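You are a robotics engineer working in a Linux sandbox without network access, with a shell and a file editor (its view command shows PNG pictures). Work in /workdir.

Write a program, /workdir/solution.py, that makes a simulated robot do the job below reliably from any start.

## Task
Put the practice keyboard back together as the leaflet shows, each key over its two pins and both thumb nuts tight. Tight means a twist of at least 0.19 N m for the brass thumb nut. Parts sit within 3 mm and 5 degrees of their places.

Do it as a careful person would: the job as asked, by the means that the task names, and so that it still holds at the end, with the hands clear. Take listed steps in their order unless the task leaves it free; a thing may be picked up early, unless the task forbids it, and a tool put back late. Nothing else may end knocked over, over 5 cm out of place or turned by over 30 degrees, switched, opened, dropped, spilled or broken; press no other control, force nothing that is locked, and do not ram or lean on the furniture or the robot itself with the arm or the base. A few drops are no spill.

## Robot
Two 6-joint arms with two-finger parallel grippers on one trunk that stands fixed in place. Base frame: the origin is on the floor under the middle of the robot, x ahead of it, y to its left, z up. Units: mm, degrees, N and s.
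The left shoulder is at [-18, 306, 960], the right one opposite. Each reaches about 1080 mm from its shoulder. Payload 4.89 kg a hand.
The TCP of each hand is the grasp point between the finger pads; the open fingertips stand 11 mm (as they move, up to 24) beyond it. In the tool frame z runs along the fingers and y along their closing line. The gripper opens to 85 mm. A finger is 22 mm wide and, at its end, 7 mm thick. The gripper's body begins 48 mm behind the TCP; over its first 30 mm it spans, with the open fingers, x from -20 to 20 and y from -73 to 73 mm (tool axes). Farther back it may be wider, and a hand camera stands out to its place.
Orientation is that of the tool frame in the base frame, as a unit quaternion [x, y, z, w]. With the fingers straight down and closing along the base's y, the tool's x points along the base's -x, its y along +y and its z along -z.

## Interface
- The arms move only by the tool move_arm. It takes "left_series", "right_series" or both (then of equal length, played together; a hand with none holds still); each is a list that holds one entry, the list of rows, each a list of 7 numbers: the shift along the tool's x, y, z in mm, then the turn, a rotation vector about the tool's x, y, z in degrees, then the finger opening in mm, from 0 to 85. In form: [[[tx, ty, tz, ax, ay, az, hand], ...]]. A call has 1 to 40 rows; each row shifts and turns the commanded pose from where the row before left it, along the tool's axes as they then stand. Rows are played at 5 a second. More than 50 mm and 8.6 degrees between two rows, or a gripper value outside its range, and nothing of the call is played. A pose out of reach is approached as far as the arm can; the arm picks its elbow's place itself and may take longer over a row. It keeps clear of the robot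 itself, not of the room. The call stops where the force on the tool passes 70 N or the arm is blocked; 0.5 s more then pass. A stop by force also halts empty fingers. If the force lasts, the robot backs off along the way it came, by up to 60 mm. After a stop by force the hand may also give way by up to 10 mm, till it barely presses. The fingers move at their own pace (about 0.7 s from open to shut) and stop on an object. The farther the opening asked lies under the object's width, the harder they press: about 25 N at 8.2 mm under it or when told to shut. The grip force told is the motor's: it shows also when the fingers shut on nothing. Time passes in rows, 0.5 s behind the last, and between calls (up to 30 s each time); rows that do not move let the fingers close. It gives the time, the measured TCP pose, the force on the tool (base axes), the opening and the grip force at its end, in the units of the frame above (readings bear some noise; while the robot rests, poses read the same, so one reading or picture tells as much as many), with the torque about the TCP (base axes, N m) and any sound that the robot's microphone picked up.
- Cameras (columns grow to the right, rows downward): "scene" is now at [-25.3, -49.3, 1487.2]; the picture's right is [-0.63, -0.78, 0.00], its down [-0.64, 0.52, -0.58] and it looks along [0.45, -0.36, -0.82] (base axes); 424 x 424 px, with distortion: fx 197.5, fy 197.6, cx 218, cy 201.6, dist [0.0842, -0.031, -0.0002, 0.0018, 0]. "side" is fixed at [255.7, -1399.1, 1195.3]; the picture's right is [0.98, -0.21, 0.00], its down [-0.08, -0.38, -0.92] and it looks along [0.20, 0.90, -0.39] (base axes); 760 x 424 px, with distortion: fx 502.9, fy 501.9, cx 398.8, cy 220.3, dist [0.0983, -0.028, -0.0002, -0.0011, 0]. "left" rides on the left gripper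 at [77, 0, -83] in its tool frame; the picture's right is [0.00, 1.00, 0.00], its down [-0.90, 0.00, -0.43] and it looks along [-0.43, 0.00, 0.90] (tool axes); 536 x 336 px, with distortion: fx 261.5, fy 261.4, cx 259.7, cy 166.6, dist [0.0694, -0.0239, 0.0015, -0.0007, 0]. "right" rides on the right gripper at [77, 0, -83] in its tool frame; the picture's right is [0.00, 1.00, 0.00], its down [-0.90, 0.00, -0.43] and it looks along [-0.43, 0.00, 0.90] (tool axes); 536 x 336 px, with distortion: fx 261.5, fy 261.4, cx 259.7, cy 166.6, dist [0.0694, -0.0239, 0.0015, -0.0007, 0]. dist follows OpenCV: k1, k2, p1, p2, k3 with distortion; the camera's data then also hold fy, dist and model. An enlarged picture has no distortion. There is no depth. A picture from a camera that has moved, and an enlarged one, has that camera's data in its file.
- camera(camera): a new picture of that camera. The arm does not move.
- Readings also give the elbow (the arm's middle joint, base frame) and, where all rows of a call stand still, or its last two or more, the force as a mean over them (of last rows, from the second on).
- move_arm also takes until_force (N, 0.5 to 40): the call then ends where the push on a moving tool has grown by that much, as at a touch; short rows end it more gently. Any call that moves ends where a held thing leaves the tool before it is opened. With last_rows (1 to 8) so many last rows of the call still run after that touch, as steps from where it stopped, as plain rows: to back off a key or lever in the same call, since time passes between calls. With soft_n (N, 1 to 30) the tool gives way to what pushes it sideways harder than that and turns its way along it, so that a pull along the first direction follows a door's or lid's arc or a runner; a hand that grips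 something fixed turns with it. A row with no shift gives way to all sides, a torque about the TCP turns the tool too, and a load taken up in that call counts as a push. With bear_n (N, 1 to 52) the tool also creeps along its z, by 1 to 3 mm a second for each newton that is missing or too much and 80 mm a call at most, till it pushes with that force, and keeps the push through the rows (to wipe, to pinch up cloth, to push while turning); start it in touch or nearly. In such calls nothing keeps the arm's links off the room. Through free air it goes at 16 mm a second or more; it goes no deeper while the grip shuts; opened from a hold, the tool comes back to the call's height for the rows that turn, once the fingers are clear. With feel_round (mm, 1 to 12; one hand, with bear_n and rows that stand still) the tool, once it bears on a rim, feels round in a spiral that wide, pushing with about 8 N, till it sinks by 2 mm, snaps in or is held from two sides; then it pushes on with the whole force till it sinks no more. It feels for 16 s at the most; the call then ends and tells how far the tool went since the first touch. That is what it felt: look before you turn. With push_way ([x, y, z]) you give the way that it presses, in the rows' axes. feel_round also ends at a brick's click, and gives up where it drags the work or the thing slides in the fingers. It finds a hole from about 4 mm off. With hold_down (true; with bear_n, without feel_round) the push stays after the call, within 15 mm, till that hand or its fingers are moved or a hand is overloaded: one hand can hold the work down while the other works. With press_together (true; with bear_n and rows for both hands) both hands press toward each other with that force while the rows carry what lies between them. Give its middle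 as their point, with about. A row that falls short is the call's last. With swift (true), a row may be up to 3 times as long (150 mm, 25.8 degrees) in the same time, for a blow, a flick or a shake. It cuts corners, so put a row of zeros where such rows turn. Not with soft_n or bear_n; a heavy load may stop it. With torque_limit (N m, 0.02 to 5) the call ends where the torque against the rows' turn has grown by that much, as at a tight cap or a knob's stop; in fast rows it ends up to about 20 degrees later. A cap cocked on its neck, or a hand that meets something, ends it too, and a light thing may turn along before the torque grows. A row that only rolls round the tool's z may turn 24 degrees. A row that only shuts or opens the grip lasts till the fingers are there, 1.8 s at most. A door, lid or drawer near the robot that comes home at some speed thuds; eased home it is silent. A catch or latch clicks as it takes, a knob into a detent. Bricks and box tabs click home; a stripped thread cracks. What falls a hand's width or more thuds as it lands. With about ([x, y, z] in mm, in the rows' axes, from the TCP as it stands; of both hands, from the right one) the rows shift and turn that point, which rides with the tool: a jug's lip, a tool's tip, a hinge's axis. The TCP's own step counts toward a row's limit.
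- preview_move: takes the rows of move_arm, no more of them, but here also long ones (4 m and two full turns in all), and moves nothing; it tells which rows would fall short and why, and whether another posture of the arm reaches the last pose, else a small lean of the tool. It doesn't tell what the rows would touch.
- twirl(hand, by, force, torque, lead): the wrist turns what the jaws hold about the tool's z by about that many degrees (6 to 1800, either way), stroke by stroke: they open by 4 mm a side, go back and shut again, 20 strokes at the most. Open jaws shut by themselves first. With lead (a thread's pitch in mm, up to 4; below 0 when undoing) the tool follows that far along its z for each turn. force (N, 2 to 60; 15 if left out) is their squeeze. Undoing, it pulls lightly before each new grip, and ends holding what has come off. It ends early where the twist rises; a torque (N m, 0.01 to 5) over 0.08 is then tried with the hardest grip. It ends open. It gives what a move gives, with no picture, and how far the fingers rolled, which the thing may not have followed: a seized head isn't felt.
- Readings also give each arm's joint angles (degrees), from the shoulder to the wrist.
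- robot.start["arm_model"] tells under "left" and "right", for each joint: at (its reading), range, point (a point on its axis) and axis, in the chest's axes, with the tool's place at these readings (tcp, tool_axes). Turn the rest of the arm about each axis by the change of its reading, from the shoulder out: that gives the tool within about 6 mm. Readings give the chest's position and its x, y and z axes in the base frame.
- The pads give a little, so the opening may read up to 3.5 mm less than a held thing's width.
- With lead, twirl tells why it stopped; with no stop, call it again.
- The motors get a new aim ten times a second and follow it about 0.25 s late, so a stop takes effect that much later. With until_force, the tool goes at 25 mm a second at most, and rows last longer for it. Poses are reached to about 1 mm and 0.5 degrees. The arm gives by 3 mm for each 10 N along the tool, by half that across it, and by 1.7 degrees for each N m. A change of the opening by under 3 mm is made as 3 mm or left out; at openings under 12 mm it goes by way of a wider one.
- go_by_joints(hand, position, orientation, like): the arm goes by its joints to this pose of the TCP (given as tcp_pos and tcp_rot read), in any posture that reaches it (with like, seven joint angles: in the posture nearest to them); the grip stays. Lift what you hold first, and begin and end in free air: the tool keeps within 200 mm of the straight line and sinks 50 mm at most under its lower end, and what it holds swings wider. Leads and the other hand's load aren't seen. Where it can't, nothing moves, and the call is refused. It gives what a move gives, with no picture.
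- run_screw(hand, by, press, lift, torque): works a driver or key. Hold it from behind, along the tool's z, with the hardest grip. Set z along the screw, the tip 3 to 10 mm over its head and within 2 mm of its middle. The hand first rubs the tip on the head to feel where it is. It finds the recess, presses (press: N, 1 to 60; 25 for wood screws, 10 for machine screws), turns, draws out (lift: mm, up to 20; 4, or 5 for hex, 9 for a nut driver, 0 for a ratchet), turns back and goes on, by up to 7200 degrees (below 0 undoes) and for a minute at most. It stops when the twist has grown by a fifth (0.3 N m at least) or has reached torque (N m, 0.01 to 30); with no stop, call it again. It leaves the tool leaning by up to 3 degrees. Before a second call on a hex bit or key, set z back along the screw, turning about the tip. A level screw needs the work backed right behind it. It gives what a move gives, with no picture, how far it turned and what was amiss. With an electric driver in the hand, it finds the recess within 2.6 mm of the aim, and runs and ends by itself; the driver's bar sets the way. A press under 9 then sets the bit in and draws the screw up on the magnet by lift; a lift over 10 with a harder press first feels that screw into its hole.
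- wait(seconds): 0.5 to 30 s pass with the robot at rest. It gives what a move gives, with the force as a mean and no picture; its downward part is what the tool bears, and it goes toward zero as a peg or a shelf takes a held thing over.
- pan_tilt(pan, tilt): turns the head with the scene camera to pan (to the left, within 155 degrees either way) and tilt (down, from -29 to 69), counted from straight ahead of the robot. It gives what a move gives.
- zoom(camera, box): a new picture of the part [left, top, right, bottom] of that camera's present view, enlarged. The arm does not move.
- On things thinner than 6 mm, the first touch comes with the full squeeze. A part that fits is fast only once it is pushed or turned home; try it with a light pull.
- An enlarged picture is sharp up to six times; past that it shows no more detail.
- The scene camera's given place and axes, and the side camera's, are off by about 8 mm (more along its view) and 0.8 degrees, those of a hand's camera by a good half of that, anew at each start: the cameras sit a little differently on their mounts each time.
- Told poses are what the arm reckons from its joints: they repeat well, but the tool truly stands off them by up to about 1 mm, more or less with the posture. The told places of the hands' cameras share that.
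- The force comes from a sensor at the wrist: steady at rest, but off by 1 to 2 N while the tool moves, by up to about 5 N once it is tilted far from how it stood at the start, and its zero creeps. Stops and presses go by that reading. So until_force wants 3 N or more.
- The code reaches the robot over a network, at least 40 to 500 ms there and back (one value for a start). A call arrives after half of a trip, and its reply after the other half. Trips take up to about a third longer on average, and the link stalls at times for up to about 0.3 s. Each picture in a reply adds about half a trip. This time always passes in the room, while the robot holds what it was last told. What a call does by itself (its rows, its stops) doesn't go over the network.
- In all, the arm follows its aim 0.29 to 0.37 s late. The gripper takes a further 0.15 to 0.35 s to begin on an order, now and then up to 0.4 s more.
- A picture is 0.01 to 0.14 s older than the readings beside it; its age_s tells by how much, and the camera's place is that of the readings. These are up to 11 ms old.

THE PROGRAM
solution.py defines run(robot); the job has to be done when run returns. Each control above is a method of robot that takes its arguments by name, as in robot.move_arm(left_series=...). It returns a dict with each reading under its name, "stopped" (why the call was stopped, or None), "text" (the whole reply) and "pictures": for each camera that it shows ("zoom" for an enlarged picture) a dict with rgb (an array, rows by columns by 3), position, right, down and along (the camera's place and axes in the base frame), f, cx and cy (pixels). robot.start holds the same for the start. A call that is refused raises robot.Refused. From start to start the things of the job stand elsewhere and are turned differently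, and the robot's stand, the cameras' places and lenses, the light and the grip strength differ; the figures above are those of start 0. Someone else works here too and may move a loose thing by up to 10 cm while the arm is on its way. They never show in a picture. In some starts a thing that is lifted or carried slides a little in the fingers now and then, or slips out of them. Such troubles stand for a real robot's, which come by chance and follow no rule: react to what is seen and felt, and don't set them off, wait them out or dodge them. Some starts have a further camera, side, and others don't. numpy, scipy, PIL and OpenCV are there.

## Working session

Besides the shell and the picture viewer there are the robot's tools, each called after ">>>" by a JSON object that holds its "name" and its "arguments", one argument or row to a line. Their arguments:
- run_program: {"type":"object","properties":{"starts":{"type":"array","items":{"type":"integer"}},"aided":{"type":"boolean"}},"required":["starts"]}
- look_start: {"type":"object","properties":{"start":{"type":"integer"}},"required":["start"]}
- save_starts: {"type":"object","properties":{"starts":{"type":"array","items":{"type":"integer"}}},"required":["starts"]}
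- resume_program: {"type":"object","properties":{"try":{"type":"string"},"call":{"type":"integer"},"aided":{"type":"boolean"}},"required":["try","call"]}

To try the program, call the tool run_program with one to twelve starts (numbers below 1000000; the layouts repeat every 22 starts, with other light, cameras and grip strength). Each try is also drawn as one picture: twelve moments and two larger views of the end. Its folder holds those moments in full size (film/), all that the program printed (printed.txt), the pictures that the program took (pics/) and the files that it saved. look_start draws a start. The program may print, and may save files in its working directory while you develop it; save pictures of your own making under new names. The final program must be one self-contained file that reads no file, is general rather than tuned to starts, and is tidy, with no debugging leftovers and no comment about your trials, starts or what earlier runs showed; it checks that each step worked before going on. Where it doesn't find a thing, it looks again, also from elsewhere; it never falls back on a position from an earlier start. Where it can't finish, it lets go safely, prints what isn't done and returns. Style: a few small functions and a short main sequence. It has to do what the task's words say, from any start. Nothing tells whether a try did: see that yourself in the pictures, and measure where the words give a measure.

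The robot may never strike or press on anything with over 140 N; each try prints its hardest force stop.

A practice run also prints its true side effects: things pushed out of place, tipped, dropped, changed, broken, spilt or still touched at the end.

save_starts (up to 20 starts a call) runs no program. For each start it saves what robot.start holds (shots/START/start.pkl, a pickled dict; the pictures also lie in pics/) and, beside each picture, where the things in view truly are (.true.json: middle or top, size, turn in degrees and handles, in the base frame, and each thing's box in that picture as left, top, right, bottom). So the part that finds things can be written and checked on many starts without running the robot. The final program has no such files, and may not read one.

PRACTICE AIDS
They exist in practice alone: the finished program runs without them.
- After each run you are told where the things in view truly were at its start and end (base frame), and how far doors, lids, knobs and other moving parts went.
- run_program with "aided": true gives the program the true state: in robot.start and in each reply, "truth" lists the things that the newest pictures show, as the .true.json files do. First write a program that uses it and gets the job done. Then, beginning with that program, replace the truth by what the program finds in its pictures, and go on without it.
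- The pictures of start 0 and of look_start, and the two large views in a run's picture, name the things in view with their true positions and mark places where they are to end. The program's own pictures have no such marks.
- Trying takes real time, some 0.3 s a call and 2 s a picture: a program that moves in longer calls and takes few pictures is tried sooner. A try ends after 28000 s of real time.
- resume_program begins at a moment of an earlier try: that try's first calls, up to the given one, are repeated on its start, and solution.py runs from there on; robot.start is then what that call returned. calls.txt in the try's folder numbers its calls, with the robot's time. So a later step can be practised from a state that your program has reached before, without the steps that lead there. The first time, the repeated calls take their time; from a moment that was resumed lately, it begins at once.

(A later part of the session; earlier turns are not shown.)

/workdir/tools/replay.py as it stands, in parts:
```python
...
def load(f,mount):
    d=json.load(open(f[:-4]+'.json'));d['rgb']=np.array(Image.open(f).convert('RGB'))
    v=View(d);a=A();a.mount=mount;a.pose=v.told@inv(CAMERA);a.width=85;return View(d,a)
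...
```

>>> {"name": "run_program", "arguments": {
  "starts": [145,154,155,156,158,159,160,161,162,163,166,167]
}}

```text
start 145: the program ran to its end; ended at 2238 s after 1923 calls; force stops 0; side effects: none; picture: runs/040_start145/film.png
truly, at the start (base frame, mm): key frame middle [689.0, -119.0, 798.0], turned -134.0 degrees; red dot key middle [423.0, 129.0, 769.0], turned -45.0 degrees; black key middle [749.0, -213.0, 775.0], turned -45.0 degrees; orange dot key middle [597.0, 223.0, 769.0], turned -45.0 degrees; black key middle [802.0, -229.0, 775.0], turned 157.0 degrees; yellow dot key middle [344.0, 208.0, 769.0], turned -45.0 degrees; green dot key middle [524.0, -25.0, 769.0], turned -71.0 degrees; black key middle [817.0, -281.0, 775.0], turned -45.0 degrees; teal dot key middle [557.0, 263.0, 769.0], turned -45.0 degrees; black key middle [850.0, -315.0, 775.0], turned -45.0 degrees; blue dot key middle [383.0, 168.0, 769.0], turned -45.0 degrees; black key middle [884.0, -349.0, 775.0], turned -45.0 degrees; purple dot key middle [636.0, 184.0, 769.0], turned -45.0 degrees; wide red dot key middle [489.0, 74.0, 769.0], turned 134.0 degrees; contact strip middle [748.0, -341.0, 761.0], turned 135.0 degrees; cheek block middle [631.0, 373.0, 767.0], turned -133.0 degrees
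truly, at the end (base frame, mm): key frame middle [689.0, -119.0, 798.0], turned -134.0 degrees; red dot key middle [748.0, -62.0, 799.0], turned -134.0 degrees; black key middle [672.0, -173.0, 805.0], turned -135.0 degrees; orange dot key middle [731.0, -77.0, 799.0], turned -134.0 degrees; black key middle [711.0, -135.0, 805.0], turned -134.0 degrees; yellow dot key middle [715.0, -95.0, 799.0], turned -134.0 degrees; green dot key middle [699.0, -112.0, 799.0], turned -134.0 degrees; black key middle [691.0, -153.0, 805.0], turned -135.0 degrees; teal dot key middle [683.0, -129.0, 799.0], turned -134.0 degrees; black key middle [738.0, -104.0, 805.0], turned -134.0 degrees; blue dot key middle [666.0, -145.0, 799.0], turned -134.0 degrees; black key middle [758.0, -84.0, 805.0], turned -134.0 degrees; purple dot key middle [649.0, -163.0, 799.0], turned -134.0 degrees; wide red dot key middle [633.0, -180.0, 799.0], turned -134.0 degrees; contact strip middle [700.0, -129.0, 782.0], turned -134.0 degrees; cheek block middle [617.0, -197.0, 794.0], turned -134.0 degrees
Mishap: the red dot key is no longer where it was.
Mishap: the right arm was stopped in row 5 (right hand): the held thing left the tool; the commanded pose is now the measured one.
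Mishap: the fingers cannot get at the thumb nut.
Mishap: the fingers cannot get at the thumb nut.
Mishap: the fingers cannot get at the thumb nut.
Mishap: the fingers cannot get at the thumb nut.
Mishap: the fingers cannot get at the thumb nut.
Mishap: the fingers cannot get at the thumb nut.
Mishap: the fingers cannot get at the thumb nut.
Mishap: the fingers cannot get at the thumb nut.
Mishap: the thumb nut was not found.
Mishap: the fingers cannot get at the thumb nut.
Mishap: the fingers cannot get at the thumb nut.
Mishap: the fingers cannot get at the thumb nut.
Mishap: the fingers cannot get at the thumb nut.
Not done: seating the thumb nut, tightening a thumb nut, tightening a thumb nut.

start 154: the program ran to its end; ended at 1523 s after 1190 calls; force stops 0; side effects: none; picture: runs/040_start154/film.png
truly, at the start (base frame, mm): key frame middle [479.0, -528.0, 798.0], turned -90.0 degrees; red dot key middle [386.0, -235.0, 769.0], turned -90.0 degrees; black key middle [374.0, -707.0, 775.0], turned -90.0 degrees; orange dot key middle [661.0, -280.0, 769.0], turned 85.0 degrees; black key middle [374.0, -755.0, 775.0], turned -90.0 degrees; yellow dot key middle [387.0, -123.0, 769.0], turned -90.0 degrees; green dot key middle [333.0, -407.0, 769.0], turned -175.0 degrees; black key middle [374.0, -803.0, 775.0], turned -90.0 degrees; teal dot key middle [576.0, -236.0, 769.0], turned -90.0 degrees; black key middle [374.0, -851.0, 775.0], turned -90.0 degrees; blue dot key middle [386.0, -179.0, 769.0], turned -90.0 degrees; black key middle [373.0, -899.0, 775.0], turned -90.0 degrees; purple dot key middle [576.0, -348.0, 769.0], turned -90.0 degrees; wide red dot key middle [386.0, -291.0, 769.0], turned -90.0 degrees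; contact strip middle [482.0, -877.0, 764.0], turned 100.0 degrees; cheek block middle [576.0, -180.0, 776.0], turned -90.0 degrees
truly, at the end (base frame, mm): key frame middle [479.0, -527.0, 798.0], turned -90.0 degrees; red dot key middle [480.0, -445.0, 799.0], turned -91.0 degrees; black key middle [504.0, -455.0, 805.0], turned -91.0 degrees; orange dot key middle [481.0, -469.0, 799.0], turned -90.0 degrees; black key middle [505.0, -483.0, 805.0], turned -90.0 degrees; yellow dot key middle [481.0, -491.0, 799.0], turned -90.0 degrees; green dot key middle [482.0, -516.0, 799.0], turned -90.0 degrees; black key middle [504.0, -523.0, 805.0], turned -90.0 degrees; teal dot key middle [482.0, -539.0, 799.0], turned -90.0 degrees; black key middle [504.0, -578.0, 805.0], turned -90.0 degrees; blue dot key middle [481.0, -563.0, 799.0], turned -90.0 degrees; black key middle [504.0, -551.0, 805.0], turned -90.0 degrees; purple dot key middle [481.0, -586.0, 799.0], turned -90.0 degrees; wide red dot key middle [481.0, -609.0, 799.0], turned -90.0 degrees; contact strip middle [494.0, -527.0, 782.0], turned 90.0 degrees; cheek block middle [482.0, -633.0, 794.0], turned -90.0 degrees
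A thumb nut took a twist of 0.35 N m.
A thumb nut took a twist of 0.35 N m.
The keyboard is together and both thumb nuts are tight.

start 155: the program ran to its end; ended at 1924 s after 1014 calls; force stops 0; side effects: none; picture: runs/040_start155/film.png
truly, at the start (base frame, mm): key frame middle [677.0, -75.0, 798.0], turned 54.0 degrees; red dot key middle [423.0, 129.0, 769.0], turned -45.0 degrees; black key middle [758.0, -225.0, 775.0], turned -42.0 degrees; orange dot key middle [597.0, 223.0, 769.0], turned -45.0 degrees; black key middle [783.0, -247.0, 775.0], turned -45.0 degrees; yellow dot key middle [317.0, 200.0, 769.0], turned 119.0 degrees; green dot key middle [502.0, 49.0, 769.0], turned -45.0 degrees; black key middle [817.0, -281.0, 775.0], turned -45.0 degrees; teal dot key middle [557.0, 263.0, 769.0], turned -45.0 degrees; black key middle [850.0, -315.0, 775.0], turned -45.0 degrees; blue dot key middle [383.0, 168.0, 769.0], turned -45.0 degrees; black key middle [884.0, -349.0, 775.0], turned -45.0 degrees; purple dot key middle [636.0, 184.0, 769.0], turned -45.0 degrees; wide red dot key middle [462.0, 89.0, 769.0], turned -45.0 degrees; contact strip middle [912.0, -205.0, 764.0], turned -45.0 degrees; cheek block middle [570.0, 369.0, 776.0], turned 128.0 degrees
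truly, at the end (base frame, mm): key frame middle [674.0, -74.0, 798.0], turned 54.0 degrees; red dot key middle [624.0, -138.0, 799.0], turned 54.0 degrees; black key middle [668.0, -40.0, 805.0], turned 54.0 degrees; orange dot key middle [639.0, -119.0, 799.0], turned 54.0 degrees; black key middle [684.0, -19.0, 805.0], turned 53.0 degrees; yellow dot key middle [652.0, -101.0, 799.0], turned 54.0 degrees; green dot key middle [666.0, -82.0, 799.0], turned 53.0 degrees; black key middle [611.0, -117.0, 805.0], turned 54.0 degrees; teal dot key middle [679.0, -63.0, 799.0], turned 53.0 degrees; black key middle [628.0, -95.0, 805.0], turned 54.0 degrees; blue dot key middle [694.0, -44.0, 799.0], turned 53.0 degrees; black key middle [652.0, -61.0, 805.0], turned 54.0 degrees; purple dot key middle [708.0, -25.0, 799.0], turned 53.0 degrees; wide red dot key middle [722.0, -6.0, 799.0], turned 54.0 degrees; contact strip middle [663.0, -64.0, 782.0], turned 54.0 degrees; cheek block middle [609.0, -157.0, 794.0], turned 53.0 degrees
A thumb nut took a twist of 0.32 N m.
A thumb nut took a twist of 0.29 N m.
The keyboard is together and both thumb nuts are tight.

start 156: the program ran to its end; ended at 1576 s after 1227 calls; force stops 0; side effects: none; picture: runs/040_start156/film.png
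truly, at the start (base frame, mm): key frame middle [672.0, -135.0, 798.0], turned -58.0 degrees; red dot key middle [423.0, 58.0, 769.0], turned -45.0 degrees; black key middle [749.0, -284.0, 775.0], turned -45.0 degrees; orange dot key middle [612.0, 176.0, 769.0], turned -41.0 degrees; black key middle [783.0, -318.0, 775.0], turned -45.0 degrees; yellow dot key middle [344.0, 137.0, 769.0], turned -45.0 degrees; green dot key middle [491.0, -50.0, 769.0], turned -35.0 degrees; black key middle [817.0, -352.0, 775.0], turned -45.0 degrees; teal dot key middle [557.0, 192.0, 769.0], turned -45.0 degrees; black key middle [850.0, -386.0, 775.0], turned -45.0 degrees; blue dot key middle [383.0, 98.0, 769.0], turned -45.0 degrees; black key middle [884.0, -420.0, 775.0], turned -45.0 degrees; purple dot key middle [636.0, 113.0, 769.0], turned -45.0 degrees; wide red dot key middle [462.0, 18.0, 769.0], turned -45.0 degrees; contact strip middle [912.0, -276.0, 764.0], turned -45.0 degrees; cheek block middle [518.0, 232.0, 776.0], turned -45.0 degrees
truly, at the end (base frame, mm): key frame middle [672.0, -134.0, 798.0], turned -58.0 degrees; red dot key middle [630.0, -64.0, 799.0], turned -58.0 degrees; black key middle [671.0, -83.0, 805.0], turned -58.0 degrees; orange dot key middle [643.0, -83.0, 799.0], turned -58.0 degrees; black key middle [692.0, -118.0, 805.0], turned -59.0 degrees; yellow dot key middle [656.0, -103.0, 799.0], turned -58.0 degrees; green dot key middle [668.0, -123.0, 799.0], turned -59.0 degrees; black key middle [656.0, -59.0, 805.0], turned -58.0 degrees; teal dot key middle [680.0, -143.0, 799.0], turned -59.0 degrees; black key middle [720.0, -164.0, 805.0], turned -58.0 degrees; blue dot key middle [691.0, -164.0, 799.0], turned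 -59.0 degrees; black key middle [706.0, -141.0, 805.0], turned -59.0 degrees; purple dot key middle [704.0, -183.0, 799.0], turned -58.0 degrees; wide red dot key middle [717.0, -203.0, 799.0], turned -59.0 degrees; contact strip middle [685.0, -127.0, 782.0], turned -58.0 degrees; cheek block middle [618.0, -42.0, 794.0], turned -58.0 degrees
Mishap: the purple dot key is no longer where it was.
A thumb nut took a twist of 0.40 N m.
A thumb nut took a twist of 0.46 N m.
The keyboard is together and both thumb nuts are tight.

start 158: the program ran to its end; ended at 1880 s after 1006 calls; force stops 0; side effects: none; picture: runs/040_start158/film.png
truly, at the start (base frame, mm): key frame middle [659.0, 16.0, 798.0], turned -45.0 degrees; red dot key middle [388.0, 159.0, 769.0], turned -45.0 degrees; black key middle [712.0, -185.0, 775.0], turned -45.0 degrees; orange dot key middle [563.0, 252.0, 769.0], turned -45.0 degrees; black key middle [746.0, -219.0, 775.0], turned -45.0 degrees; yellow dot key middle [309.0, 238.0, 769.0], turned -45.0 degrees; green dot key middle [504.0, -53.0, 769.0], turned 41.0 degrees; black key middle [779.0, -253.0, 775.0], turned -45.0 degrees; teal dot key middle [523.0, 292.0, 769.0], turned -45.0 degrees; black key middle [813.0, -287.0, 775.0], turned -45.0 degrees; blue dot key middle [324.0, 194.0, 769.0], turned 139.0 degrees; black key middle [892.0, -335.0, 775.0], turned -117.0 degrees; purple dot key middle [602.0, 213.0, 769.0], turned -45.0 degrees; wide red dot key middle [427.0, 119.0, 769.0], turned -45.0 degrees; contact strip middle [875.0, -178.0, 764.0], turned -45.0 degrees; cheek block middle [504.0, 366.0, 776.0], turned 141.0 degrees
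truly, at the end (base frame, mm): key frame middle [660.0, 17.0, 798.0], turned -45.0 degrees; red dot key middle [604.0, 77.0, 799.0], turned -45.0 degrees; black key middle [627.0, 87.0, 805.0], turned -45.0 degrees; orange dot key middle [620.0, 60.0, 799.0], turned -46.0 degrees; black key middle [675.0, 38.0, 805.0], turned -45.0 degrees; yellow dot key middle [637.0, 43.0, 799.0], turned -46.0 degrees; green dot key middle [653.0, 26.0, 799.0], turned -45.0 degrees; black key middle [646.0, 66.0, 805.0], turned -45.0 degrees; teal dot key middle [669.0, 10.0, 799.0], turned -46.0 degrees; black key middle [694.0, 18.0, 805.0], turned -46.0 degrees; blue dot key middle [686.0, -7.0, 799.0], turned -45.0 degrees; black key middle [713.0, 0.0, 805.0], turned -45.0 degrees; purple dot key middle [703.0, -23.0, 799.0], turned -45.0 degrees; wide red dot key middle [719.0, -41.0, 799.0], turned -45.0 degrees; contact strip middle [671.0, 28.0, 782.0], turned -45.0 degrees; cheek block middle [736.0, -56.0, 794.0], turned -45.0 degrees
A thumb nut took a twist of 0.30 N m.
A thumb nut took a twist of 0.28 N m.
The keyboard is together and both thumb nuts are tight.

start 159: the program ran to its end; ended at 3389 s after 4248 calls; force stops 0; side effects: none; picture: runs/040_start159/film.png
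truly, at the start (base frame, mm): key frame middle [601.0, -105.0, 798.0], turned 25.0 degrees; red dot key middle [540.0, 192.0, 769.0], turned -90.0 degrees; black key middle [529.0, -280.0, 775.0], turned -90.0 degrees; orange dot key middle [730.0, 136.0, 769.0], turned -90.0 degrees; black key middle [529.0, -328.0, 775.0], turned -90.0 degrees; yellow dot key middle [502.0, 336.0, 769.0], turned 76.0 degrees; green dot key middle [540.0, 80.0, 769.0], turned -90.0 degrees; black key middle [529.0, -376.0, 775.0], turned -90.0 degrees; teal dot key middle [787.0, 175.0, 769.0], turned 91.0 degrees; black key middle [529.0, -424.0, 775.0], turned -90.0 degrees; blue dot key middle [522.0, 267.0, 769.0], turned -90.0 degrees; black key middle [542.0, -487.0, 775.0], turned -101.0 degrees; purple dot key middle [730.0, 80.0, 769.0], turned -90.0 degrees; wide red dot key middle [540.0, 136.0, 769.0], turned -90.0 degrees; contact strip middle [650.0, -390.0, 764.0], turned -90.0 degrees; cheek block middle [790.0, 286.0, 776.0], turned 92.0 degrees
truly, at the end (base frame, mm): key frame middle [601.0, -105.0, 798.0], turned 25.0 degrees; red dot key middle [526.0, -138.0, 799.0], turned 26.0 degrees; black key middle [529.0, -280.0, 775.0], turned -90.0 degrees; orange dot key middle [547.0, -128.0, 799.0], turned 26.0 degrees; black key middle [529.0, -328.0, 775.0], turned -90.0 degrees; yellow dot key middle [952.0, 490.0, 11.0], turned -112.0 degrees; green dot key middle [589.0, -107.0, 799.0], turned 26.0 degrees; black key middle [529.0, -376.0, 775.0], turned -90.0 degrees; teal dot key middle [610.0, -98.0, 799.0], turned 25.0 degrees; black key middle [529.0, -424.0, 775.0], turned -90.0 degrees; blue dot key middle [553.0, 63.0, 769.0], turned 90.0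 degrees; black key middle [542.0, -487.0, 775.0], turned -101.0 degrees; purple dot key middle [568.0, -118.0, 799.0], turned 26.0 degrees; wide red dot key middle [540.0, 136.0, 769.0], turned -90.0 degrees; contact strip middle [595.0, -91.0, 782.0], turned 25.0 degrees; cheek block middle [790.0, 286.0, 776.0], turned 92.0 degrees
Mishap: the left arm was stopped in row 5 (left hand): the held thing left the tool; the commanded pose is now the measured one.
Mishap: the yellow dot key was not found.
Mishap: the fingers missed the purple dot key.
Mishap: the purple dot key was not found.
Mishap: the purple dot key was not found.
Mishap: the fingers cannot get at the purple dot key.
Mishap: the fingers cannot get at the purple dot key.
Mishap: the fingers cannot get at the purple dot key.
Mishap: the fingers met something on their way to the purple dot key.
Mishap: the fingers met something on their way to the purple dot key.
Mishap: the purple dot key does not go over its pins.
Mishap: the purple dot key does not go over its pins.
Mishap: the purple dot key does not go over its pins.
Not done: seating the purple dot key, seating the wide red dot key, seating the black key, seating the black key, seating the black key, seating the black key, seating the black key, seating the cheek block, seating the cheek block, seating the rail, seating the thumb nut, seating the thumb nut, tightening a thumb nut, tightening a thumb nut.

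start 160: the program ran to its end; ended at 2663 s after 1911 calls; force stops 0; side effects: none; picture: runs/040_start160/film.png
truly, at the start (base frame, mm): key frame middle [483.0, -600.0, 798.0], turned -90.0 degrees; red dot key middle [390.0, -308.0, 769.0], turned -90.0 degrees; black key middle [379.0, -780.0, 775.0], turned -90.0 degrees; orange dot key middle [653.0, -362.0, 769.0], turned -91.0 degrees; black key middle [399.0, -824.0, 775.0], turned -106.0 degrees; yellow dot key middle [390.0, -196.0, 769.0], turned -90.0 degrees; green dot key middle [390.0, -420.0, 769.0], turned -90.0 degrees; black key middle [379.0, -876.0, 775.0], turned -90.0 degrees; teal dot key middle [580.0, -308.0, 769.0], turned -90.0 degrees; black key middle [379.0, -924.0, 775.0], turned -90.0 degrees; blue dot key middle [390.0, -252.0, 769.0], turned -90.0 degrees; black key middle [379.0, -972.0, 775.0], turned -90.0 degrees; purple dot key middle [580.0, -420.0, 769.0], turned -90.0 degrees; wide red dot key middle [390.0, -364.0, 769.0], turned -90.0 degrees; contact strip middle [498.0, -881.0, 764.0], turned -84.0 degrees; cheek block middle [580.0, -252.0, 776.0], turned -90.0 degrees
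truly, at the end (base frame, mm): key frame middle [484.0, -600.0, 798.0], turned -90.0 degrees; red dot key middle [485.0, -518.0, 799.0], turned -90.0 degrees; black key middle [510.0, -623.0, 805.0], turned -90.0 degrees; orange dot key middle [485.0, -541.0, 799.0], turned -90.0 degrees; black key middle [509.0, -651.0, 805.0], turned -90.0 degrees; yellow dot key middle [486.0, -565.0, 799.0], turned -90.0 degrees; green dot key middle [486.0, -588.0, 799.0], turned -90.0 degrees; black key middle [509.0, -527.0, 805.0], turned -89.0 degrees; teal dot key middle [486.0, -612.0, 799.0], turned -90.0 degrees; black key middle [508.0, -555.0, 805.0], turned -90.0 degrees; blue dot key middle [486.0, -635.0, 799.0], turned -90.0 degrees; black key middle [510.0, -597.0, 805.0], turned -90.0 degrees; purple dot key middle [486.0, -658.0, 799.0], turned -90.0 degrees; wide red dot key middle [486.0, -682.0, 799.0], turned -90.0 degrees; contact strip middle [499.0, -600.0, 782.0], turned -90.0 degrees; cheek block middle [485.0, -494.0, 794.0], turned -90.0 degrees
Mishap: the right arm was stopped in row 18 (right hand): the held thing left the tool; the commanded pose is now the measured one.
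Mishap: the cheek block does not go over its pins.
Mishap: the cheek block does not go over its pins.
Mishap: the cheek block does not go over its pins.
Mishap: the cheek block does not go over its pins.
Mishap: the cheek block does not go over its pins.
Mishap: the cheek block does not go over its pins.
Mishap: the cheek block does not go over its pins.
Mishap: the cheek block does not go over its pins.
Mishap: the cheek block does not go over its pins.
Mishap: the cheek block does not go over its pins.
Mishap: the cheek block does not go over its pins.
Mishap: the cheek block does not go over its pins.
Not done: seating the cheek block, seating the rail, seating the thumb nut, seating the thumb nut, tightening a thumb nut, tightening a thumb nut.

start 161: the program ran to its end; ended at 1356 s after 925 calls; force stops 0; side effects: none; picture: runs/040_start161/film.png
truly, at the start (base frame, mm): key frame middle [411.0, -629.0, 798.0], turned 7.0 degrees; red dot key middle [366.0, -467.0, 769.0], turned 92.0 degrees; black key middle [329.0, -780.0, 775.0], turned -90.0 degrees; orange dot key middle [530.0, -364.0, 769.0], turned -90.0 degrees; black key middle [329.0, -828.0, 775.0], turned -90.0 degrees; yellow dot key middle [340.0, -196.0, 769.0], turned -90.0 degrees; green dot key middle [340.0, -420.0, 769.0], turned -90.0 degrees; black key middle [329.0, -876.0, 775.0], turned -90.0 degrees; teal dot key middle [530.0, -308.0, 769.0], turned -90.0 degrees; black key middle [329.0, -924.0, 775.0], turned -90.0 degrees; blue dot key middle [340.0, -252.0, 769.0], turned -90.0 degrees; black key middle [290.0, -1021.0, 775.0], turned 22.0 degrees; purple dot key middle [530.0, -420.0, 769.0], turned -90.0 degrees; wide red dot key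 middle [340.0, -364.0, 769.0], turned -90.0 degrees; contact strip middle [450.0, -890.0, 764.0], turned -90.0 degrees; cheek block middle [613.0, -247.0, 776.0], turned 101.0 degrees
truly, at the end (base frame, mm): key frame middle [412.0, -628.0, 798.0], turned 7.0 degrees; red dot key middle [330.0, -637.0, 799.0], turned 6.0 degrees; black key middle [458.0, -596.0, 805.0], turned 7.0 degrees; orange dot key middle [353.0, -633.0, 799.0], turned 7.0 degrees; black key middle [336.0, -612.0, 805.0], turned 6.0 degrees; yellow dot key middle [377.0, -630.0, 799.0], turned 7.0 degrees; green dot key middle [399.0, -628.0, 799.0], turned 6.0 degrees; black key middle [432.0, -601.0, 805.0], turned 6.0 degrees; teal dot key middle [423.0, -625.0, 799.0], turned 7.0 degrees; black key middle [406.0, -604.0, 805.0], turned 6.0 degrees; blue dot key middle [447.0, -623.0, 799.0], turned 6.0 degrees; black key middle [365.0, -609.0, 805.0], turned 6.0 degrees; purple dot key middle [470.0, -619.0, 799.0], turned 7.0 degrees; wide red dot key middle [493.0, -616.0, 799.0], turned 7.0 degrees; contact strip middle [410.0, -613.0, 782.0], turned 6.0 degrees; cheek block middle [306.0, -639.0, 794.0], turned 6.0 degrees
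A thumb nut took a twist of 0.32 N m.
A thumb nut took a twist of 0.31 N m.
The keyboard is together and both thumb nuts are tight.

start 162: the program ran to its end; ended at 1515 s after 1303 calls; force stops 0; side effects: none; picture: runs/040_start162/film.png
truly, at the start (base frame, mm): key frame middle [692.0, -88.0, 798.0], turned -45.0 degrees; red dot key middle [421.0, 54.0, 769.0], turned -45.0 degrees; black key middle [745.0, -289.0, 775.0], turned -45.0 degrees; orange dot key middle [595.0, 148.0, 769.0], turned -45.0 degrees; black key middle [779.0, -323.0, 775.0], turned -45.0 degrees; yellow dot key middle [342.0, 134.0, 769.0], turned -45.0 degrees; green dot key middle [516.0, -141.0, 769.0], turned 72.0 degrees; black key middle [813.0, -357.0, 775.0], turned -45.0 degrees; teal dot key middle [555.0, 188.0, 769.0], turned -45.0 degrees; black key middle [846.0, -391.0, 775.0], turned -45.0 degrees; blue dot key middle [381.0, 94.0, 769.0], turned -45.0 degrees; black key middle [880.0, -425.0, 775.0], turned -45.0 degrees; purple dot key middle [634.0, 108.0, 769.0], turned -45.0 degrees; wide red dot key middle [460.0, 14.0, 769.0], turned -45.0 degrees; contact strip middle [853.0, -277.0, 764.0], turned 133.0 degrees; cheek block middle [516.0, 228.0, 776.0], turned -45.0 degrees
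truly, at the end (base frame, mm): key frame middle [692.0, -87.0, 798.0], turned -45.0 degrees; red dot key middle [636.0, -27.0, 799.0], turned -46.0 degrees; black key middle [659.0, -18.0, 805.0], turned -46.0 degrees; orange dot key middle [652.0, -43.0, 799.0], turned -45.0 degrees; black key middle [707.0, -67.0, 805.0], turned -45.0 degrees; yellow dot key middle [669.0, -60.0, 799.0], turned -45.0 degrees; green dot key middle [685.0, -77.0, 799.0], turned -45.0 degrees; black key middle [678.0, -37.0, 805.0], turned -45.0 degrees; teal dot key middle [702.0, -93.0, 799.0], turned -45.0 degrees; black key middle [727.0, -85.0, 805.0], turned -45.0 degrees; blue dot key middle [718.0, -110.0, 799.0], turned -45.0 degrees; black key middle [746.0, -104.0, 805.0], turned -45.0 degrees; purple dot key middle [735.0, -127.0, 799.0], turned -45.0 degrees; wide red dot key middle [751.0, -144.0, 799.0], turned -45.0 degrees; contact strip middle [702.0, -77.0, 782.0], turned 135.0 degrees; cheek block middle [619.0, -11.0, 794.0], turned -45.0 degrees
Mishap: the right arm was stopped in row 5 (right hand): the held thing left the tool; the commanded pose is now the measured one.
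A thumb nut took a twist of 0.45 N m.
A thumb nut took a twist of 0.36 N m.
The keyboard is together and both thumb nuts are tight.

start 163: the program ran to its end; ended at 2161 s after 1424 calls; force stops 0; side effects: none; picture: runs/040_start163/film.png
truly, at the start (base frame, mm): key frame middle [680.0, -147.0, 798.0], turned -50.0 degrees; red dot key middle [494.0, 58.0, 769.0], turned -45.0 degrees; black key middle [819.0, -284.0, 775.0], turned -45.0 degrees; orange dot key middle [668.0, 153.0, 769.0], turned -45.0 degrees; black key middle [853.0, -318.0, 775.0], turned -45.0 degrees; yellow dot key middle [414.0, 137.0, 769.0], turned -45.0 degrees; green dot key middle [573.0, -21.0, 769.0], turned -45.0 degrees; black key middle [884.0, -343.0, 775.0], turned 123.0 degrees; teal dot key middle [384.0, 181.0, 760.0], turned 46.0 degrees; black key middle [921.0, -386.0, 775.0], turned -45.0 degrees; blue dot key middle [454.0, 98.0, 769.0], turned -45.0 degrees; black key middle [996.0, -427.0, 775.0], turned -120.0 degrees; purple dot key middle [707.0, 113.0, 769.0], turned -45.0 degrees; wide red dot key middle [533.0, 18.0, 769.0], turned -45.0 degrees; contact strip middle [1104.0, -208.0, 764.0], turned -50.0 degrees; cheek block middle [588.0, 232.0, 776.0], turned -45.0 degrees
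truly, at the end (base frame, mm): key frame middle [680.0, -146.0, 798.0], turned -50.0 degrees; red dot key middle [629.0, -83.0, 799.0], turned -50.0 degrees; black key middle [652.0, -74.0, 805.0], turned -50.0 degrees; orange dot key middle [643.0, -101.0, 799.0], turned -49.0 degrees; black key middle [732.0, -168.0, 805.0], turned -49.0 degrees; yellow dot key middle [659.0, -118.0, 799.0], turned -49.0 degrees; green dot key middle [674.0, -136.0, 799.0], turned -49.0 degrees; black key middle [714.0, -148.0, 805.0], turned -50.0 degrees; teal dot key middle [689.0, -154.0, 799.0], turned -49.0 degrees; black key middle [697.0, -127.0, 805.0], turned -49.0 degrees; blue dot key middle [705.0, -172.0, 799.0], turned -50.0 degrees; black key middle [670.0, -96.0, 805.0], turned -50.0 degrees; purple dot key middle [719.0, -189.0, 799.0], turned -50.0 degrees; wide red dot key middle [734.0, -208.0, 799.0], turned -50.0 degrees; contact strip middle [692.0, -137.0, 782.0], turned 131.0 degrees; cheek block middle [749.0, -226.0, 794.0], turned -50.0 degrees
Mishap: the right arm was stopped in row 5 (right hand): the held thing left the tool; the commanded pose is now the measured one.
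Mishap: the right arm was stopped in row 5 (right hand): the held thing left the tool; the commanded pose is now the measured one.
A thumb nut took a twist of 0.46 N m.
A thumb nut took a twist of 0.43 N m.
The keyboard is together and both thumb nuts are tight.

start 166: the program ran to its end; ended at 1685 s after 1469 calls; force stops 0; side effects: none; picture: runs/040_start166/film.png
truly, at the start (base frame, mm): key frame middle [656.0, -133.0, 798.0], turned -129.0 degrees; red dot key middle [458.0, 23.0, 769.0], turned -45.0 degrees; black key middle [806.0, -268.0, 775.0], turned -51.0 degrees; orange dot key middle [632.0, 117.0, 769.0], turned -45.0 degrees; black key middle [836.0, -335.0, 775.0], turned 149.0 degrees; yellow dot key middle [379.0, 102.0, 769.0], turned -45.0 degrees; green dot key middle [537.0, -57.0, 769.0], turned -45.0 degrees; black key middle [852.0, -387.0, 775.0], turned -45.0 degrees; teal dot key middle [593.0, 157.0, 769.0], turned -45.0 degrees; black key middle [886.0, -421.0, 775.0], turned -45.0 degrees; blue dot key middle [419.0, 62.0, 769.0], turned -45.0 degrees; black key middle [905.0, -518.0, 775.0], turned 95.0 degrees; purple dot key middle [717.0, 151.0, 769.0], turned -44.0 degrees; wide red dot key middle [498.0, -17.0, 769.0], turned -45.0 degrees; contact strip middle [957.0, -182.0, 764.0], turned -88.0 degrees; cheek block middle [549.0, 235.0, 776.0], turned -59.0 degrees
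truly, at the end (base frame, mm): key frame middle [656.0, -133.0, 798.0], turned -129.0 degrees; red dot key middle [709.0, -70.0, 799.0], turned -129.0 degrees; black key middle [703.0, -114.0, 805.0], turned -129.0 degrees; orange dot key middle [694.0, -89.0, 799.0], turned -129.0 degrees; black key middle [662.0, -167.0, 805.0], turned -129.0 degrees; yellow dot key middle [679.0, -106.0, 799.0], turned -129.0 degrees; green dot key middle [666.0, -125.0, 799.0], turned -128.0 degrees; black key middle [645.0, -189.0, 805.0], turned -128.0 degrees; teal dot key middle [650.0, -143.0, 799.0], turned -129.0 degrees; black key middle [678.0, -146.0, 805.0], turned -129.0 degrees; blue dot key middle [636.0, -162.0, 799.0], turned -129.0 degrees; black key middle [721.0, -91.0, 805.0], turned -129.0 degrees; purple dot key middle [621.0, -180.0, 799.0], turned -128.0 degrees; wide red dot key middle [605.0, -197.0, 799.0], turned -128.0 degrees; contact strip middle [668.0, -142.0, 782.0], turned 51.0 degrees; cheek block middle [723.0, -51.0, 794.0], turned -129.0 degrees
Mishap: the thumb nut is no longer where it was.
A thumb nut took a twist of 0.28 N m.
A thumb nut took a twist of 0.29 N m.
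The keyboard is together and both thumb nuts are tight.

start 167: the program ran to its end; ended at 2074 s after 2742 calls; force stops 0; side effects: none; picture: runs/040_start167/film.png
truly, at the start (base frame, mm): key frame middle [689.0, -119.0, 798.0], turned -134.0 degrees; red dot key middle [423.0, 129.0, 769.0], turned -45.0 degrees; black key middle [749.0, -213.0, 775.0], turned -45.0 degrees; orange dot key middle [597.0, 223.0, 769.0], turned -45.0 degrees; black key middle [802.0, -229.0, 775.0], turned 157.0 degrees; yellow dot key middle [344.0, 208.0, 769.0], turned -45.0 degrees; green dot key middle [524.0, -25.0, 769.0], turned -71.0 degrees; black key middle [817.0, -281.0, 775.0], turned -45.0 degrees; teal dot key middle [557.0, 263.0, 769.0], turned -45.0 degrees; black key middle [850.0, -315.0, 775.0], turned -45.0 degrees; blue dot key middle [383.0, 168.0, 769.0], turned -45.0 degrees; black key middle [884.0, -349.0, 775.0], turned -45.0 degrees; purple dot key middle [636.0, 184.0, 769.0], turned -45.0 degrees; wide red dot key middle [489.0, 74.0, 769.0], turned 134.0 degrees; contact strip middle [748.0, -341.0, 761.0], turned 135.0 degrees; cheek block middle [631.0, 373.0, 767.0], turned -133.0 degrees
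truly, at the end (base frame, mm): key frame middle [688.0, -119.0, 798.0], turned -134.0 degrees; red dot key middle [748.0, -62.0, 799.0], turned -134.0 degrees; black key middle [671.0, -172.0, 805.0], turned -134.0 degrees; orange dot key middle [731.0, -79.0, 799.0], turned -135.0 degrees; black key middle [709.0, -134.0, 805.0], turned -135.0 degrees; yellow dot key middle [714.0, -95.0, 799.0], turned -134.0 degrees; green dot key middle [699.0, -111.0, 799.0], turned -134.0 degrees; black key middle [691.0, -153.0, 805.0], turned -135.0 degrees; teal dot key middle [682.0, -128.0, 799.0], turned -134.0 degrees; black key middle [758.0, -84.0, 805.0], turned -134.0 degrees; blue dot key middle [665.0, -145.0, 799.0], turned -134.0 degrees; black key middle [738.0, -104.0, 805.0], turned -134.0 degrees; purple dot key middle [648.0, -161.0, 799.0], turned -134.0 degrees; wide red dot key middle [632.0, -179.0, 799.0], turned -135.0 degrees; contact strip middle [699.0, -130.0, 782.0], turned -134.0 degrees; cheek block middle [616.0, -197.0, 794.0], turned -134.0 degrees
Mishap: the fingers missed the wide red dot key.
Mishap: the fingers met something on their way to the cheek block.
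Mishap: the fingers met something on their way to the cheek block.
Mishap: the fingers met something on their way to the cheek block.
Mishap: the fingers met something on their way to the cheek block.
Mishap: the fingers met something on their way to the cheek block.
A thumb nut took a twist of 0.34 N m.
A thumb nut took a twist of 0.32 N m.
The keyboard is together and both thumb nuts are tight.
```

```bash
cd /workdir; cp solution.py bak/solution_040.py; mkdir -p keep040 && for s in 145 159 160 167; do cp -r runs/040_start$s keep040/$s; done
cat > tools/sheet.py <<'EOF'
# sheet.py folder from to [cols] [w]: contact sheet of zoom pictures by number
import sys,glob,re,os
from PIL import Image,ImageDraw
num=lambda f:int(re.findall(r'\d+',os.path.basename(f))[0])
fs=sorted(glob.glob(sys.argv[1]+'/pics/*zoom.png'),key=num)
if ',' in sys.argv[2]: fs=[f for f in fs if str(num(f)) in sys.argv[2].split(',')]
else: fs=[f for f in fs if int(sys.argv[2])<=num(f)<=int(sys.argv[3])]
C=int(sys.argv[4]) if len(sys.argv)>4 else 5;W=int(sys.argv[5]) if len(sys.argv)>5 else 320;H=W*336//536
im=Image.new('RGB',(W*C,H*((len(fs)+C-1)//C)))
for k,f in enumerate(fs):
    p=Image.open(f).convert('RGB');p.thumbnail((W,H)) if W<=536 else None
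    if W>536: p=p.resize((p.width*W//536,p.height*W//536),Image.BICUBIC)
    ImageDraw.Draw(p).text((5,5),str(num(f)),fill=(255,0,0));im.paste(p,(k%C*W,k//C*H))
im.save('/workdir/view/sheet.png');print(len(fs))
EOF
cat > tools/cams.py <<'EOF'
import sys,glob,re,os,json
num=lambda f:int(re.findall(r'\d+',os.path.basename(f))[0])
for f in sorted(glob.glob(sys.argv[1]+'/pics/*zoom.json'),key=num):
    if int(sys.argv[2])<=num(f)<=int(sys.argv[3]):
        d=json.load(open(f));print(num(f),*[round(x) for x in d['position']],'f%d'%d['f'],end=' | ')
print()
EOF
python tools/cams.py keep040/160 1800 2100; python tools/sheet.py keep040/160 1870 2100
```

```text
1804 345 -718 938 f264 | 1811 570 -706 988 f264 | 1813 572 -704 975 f264 | 1815 575 -704 978 f264 | 1818 575 -706 981 f264 | 1820 575 -704 978 f264 | 1822 575 -706 978 f264 | 1824 575 -705 977 f264 | 1827 574 -704 981 f264 | 1829 575 -706 976 f264 | 1832 576 -705 980 f264 | 1834 575 -704 978 f264 | 1836 576 -705 977 f264 | 1838 575 -704 978 f264 | 1841 574 -703 981 f264 | 1843 575 -705 977 f264 | 1845 576 -705 977 f264 | 1848 577 -705 980 f264 | 1850 575 -705 978 f264 | 1852 574 -706 978 f264 | 1854 574 -705 978 f264 | 1856 575 -705 977 f264 | 1864 367 -552 1084 f264 | 1867 367 -652 1084 f264 | 1879 375 -626 1055 f264 | 1882 456 -706 1053 f264 | 1885 376 -787 1054 f264 | 1889 373 -535 1000 f365 | 1892 371 -743 1028 f365 | 1895 234 -875 1017 f388 | 1898 420 -768 1020 f385 | 1922 324 -807 938 f264 | 1928 570 -706 987 f264 | 1930 572 -706 978 f264 | 1933 573 -706 981 f264 | 1935 572 -705 977 f264 | 1938 572 -705 980 f264 | 1940 572 -706 977 f264 | 1943 572 -706 980 f264 | 1945 571 -703 977 f264 | 1948 571 -702 980 f264 | 1950 572 -704 978 f264 | 1953 571 -704 981 f264 | 1955 570 -704 978 f264 | 1957 571 -704 977 f264 | 1965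 368 -551 1084 f264 | 1968 368 -651 1084 f264 | 1976 376 -624 1054 f264 | 1980 456 -704 1053 f264 | 1983 376 -786 1053 f264 | 
26
```

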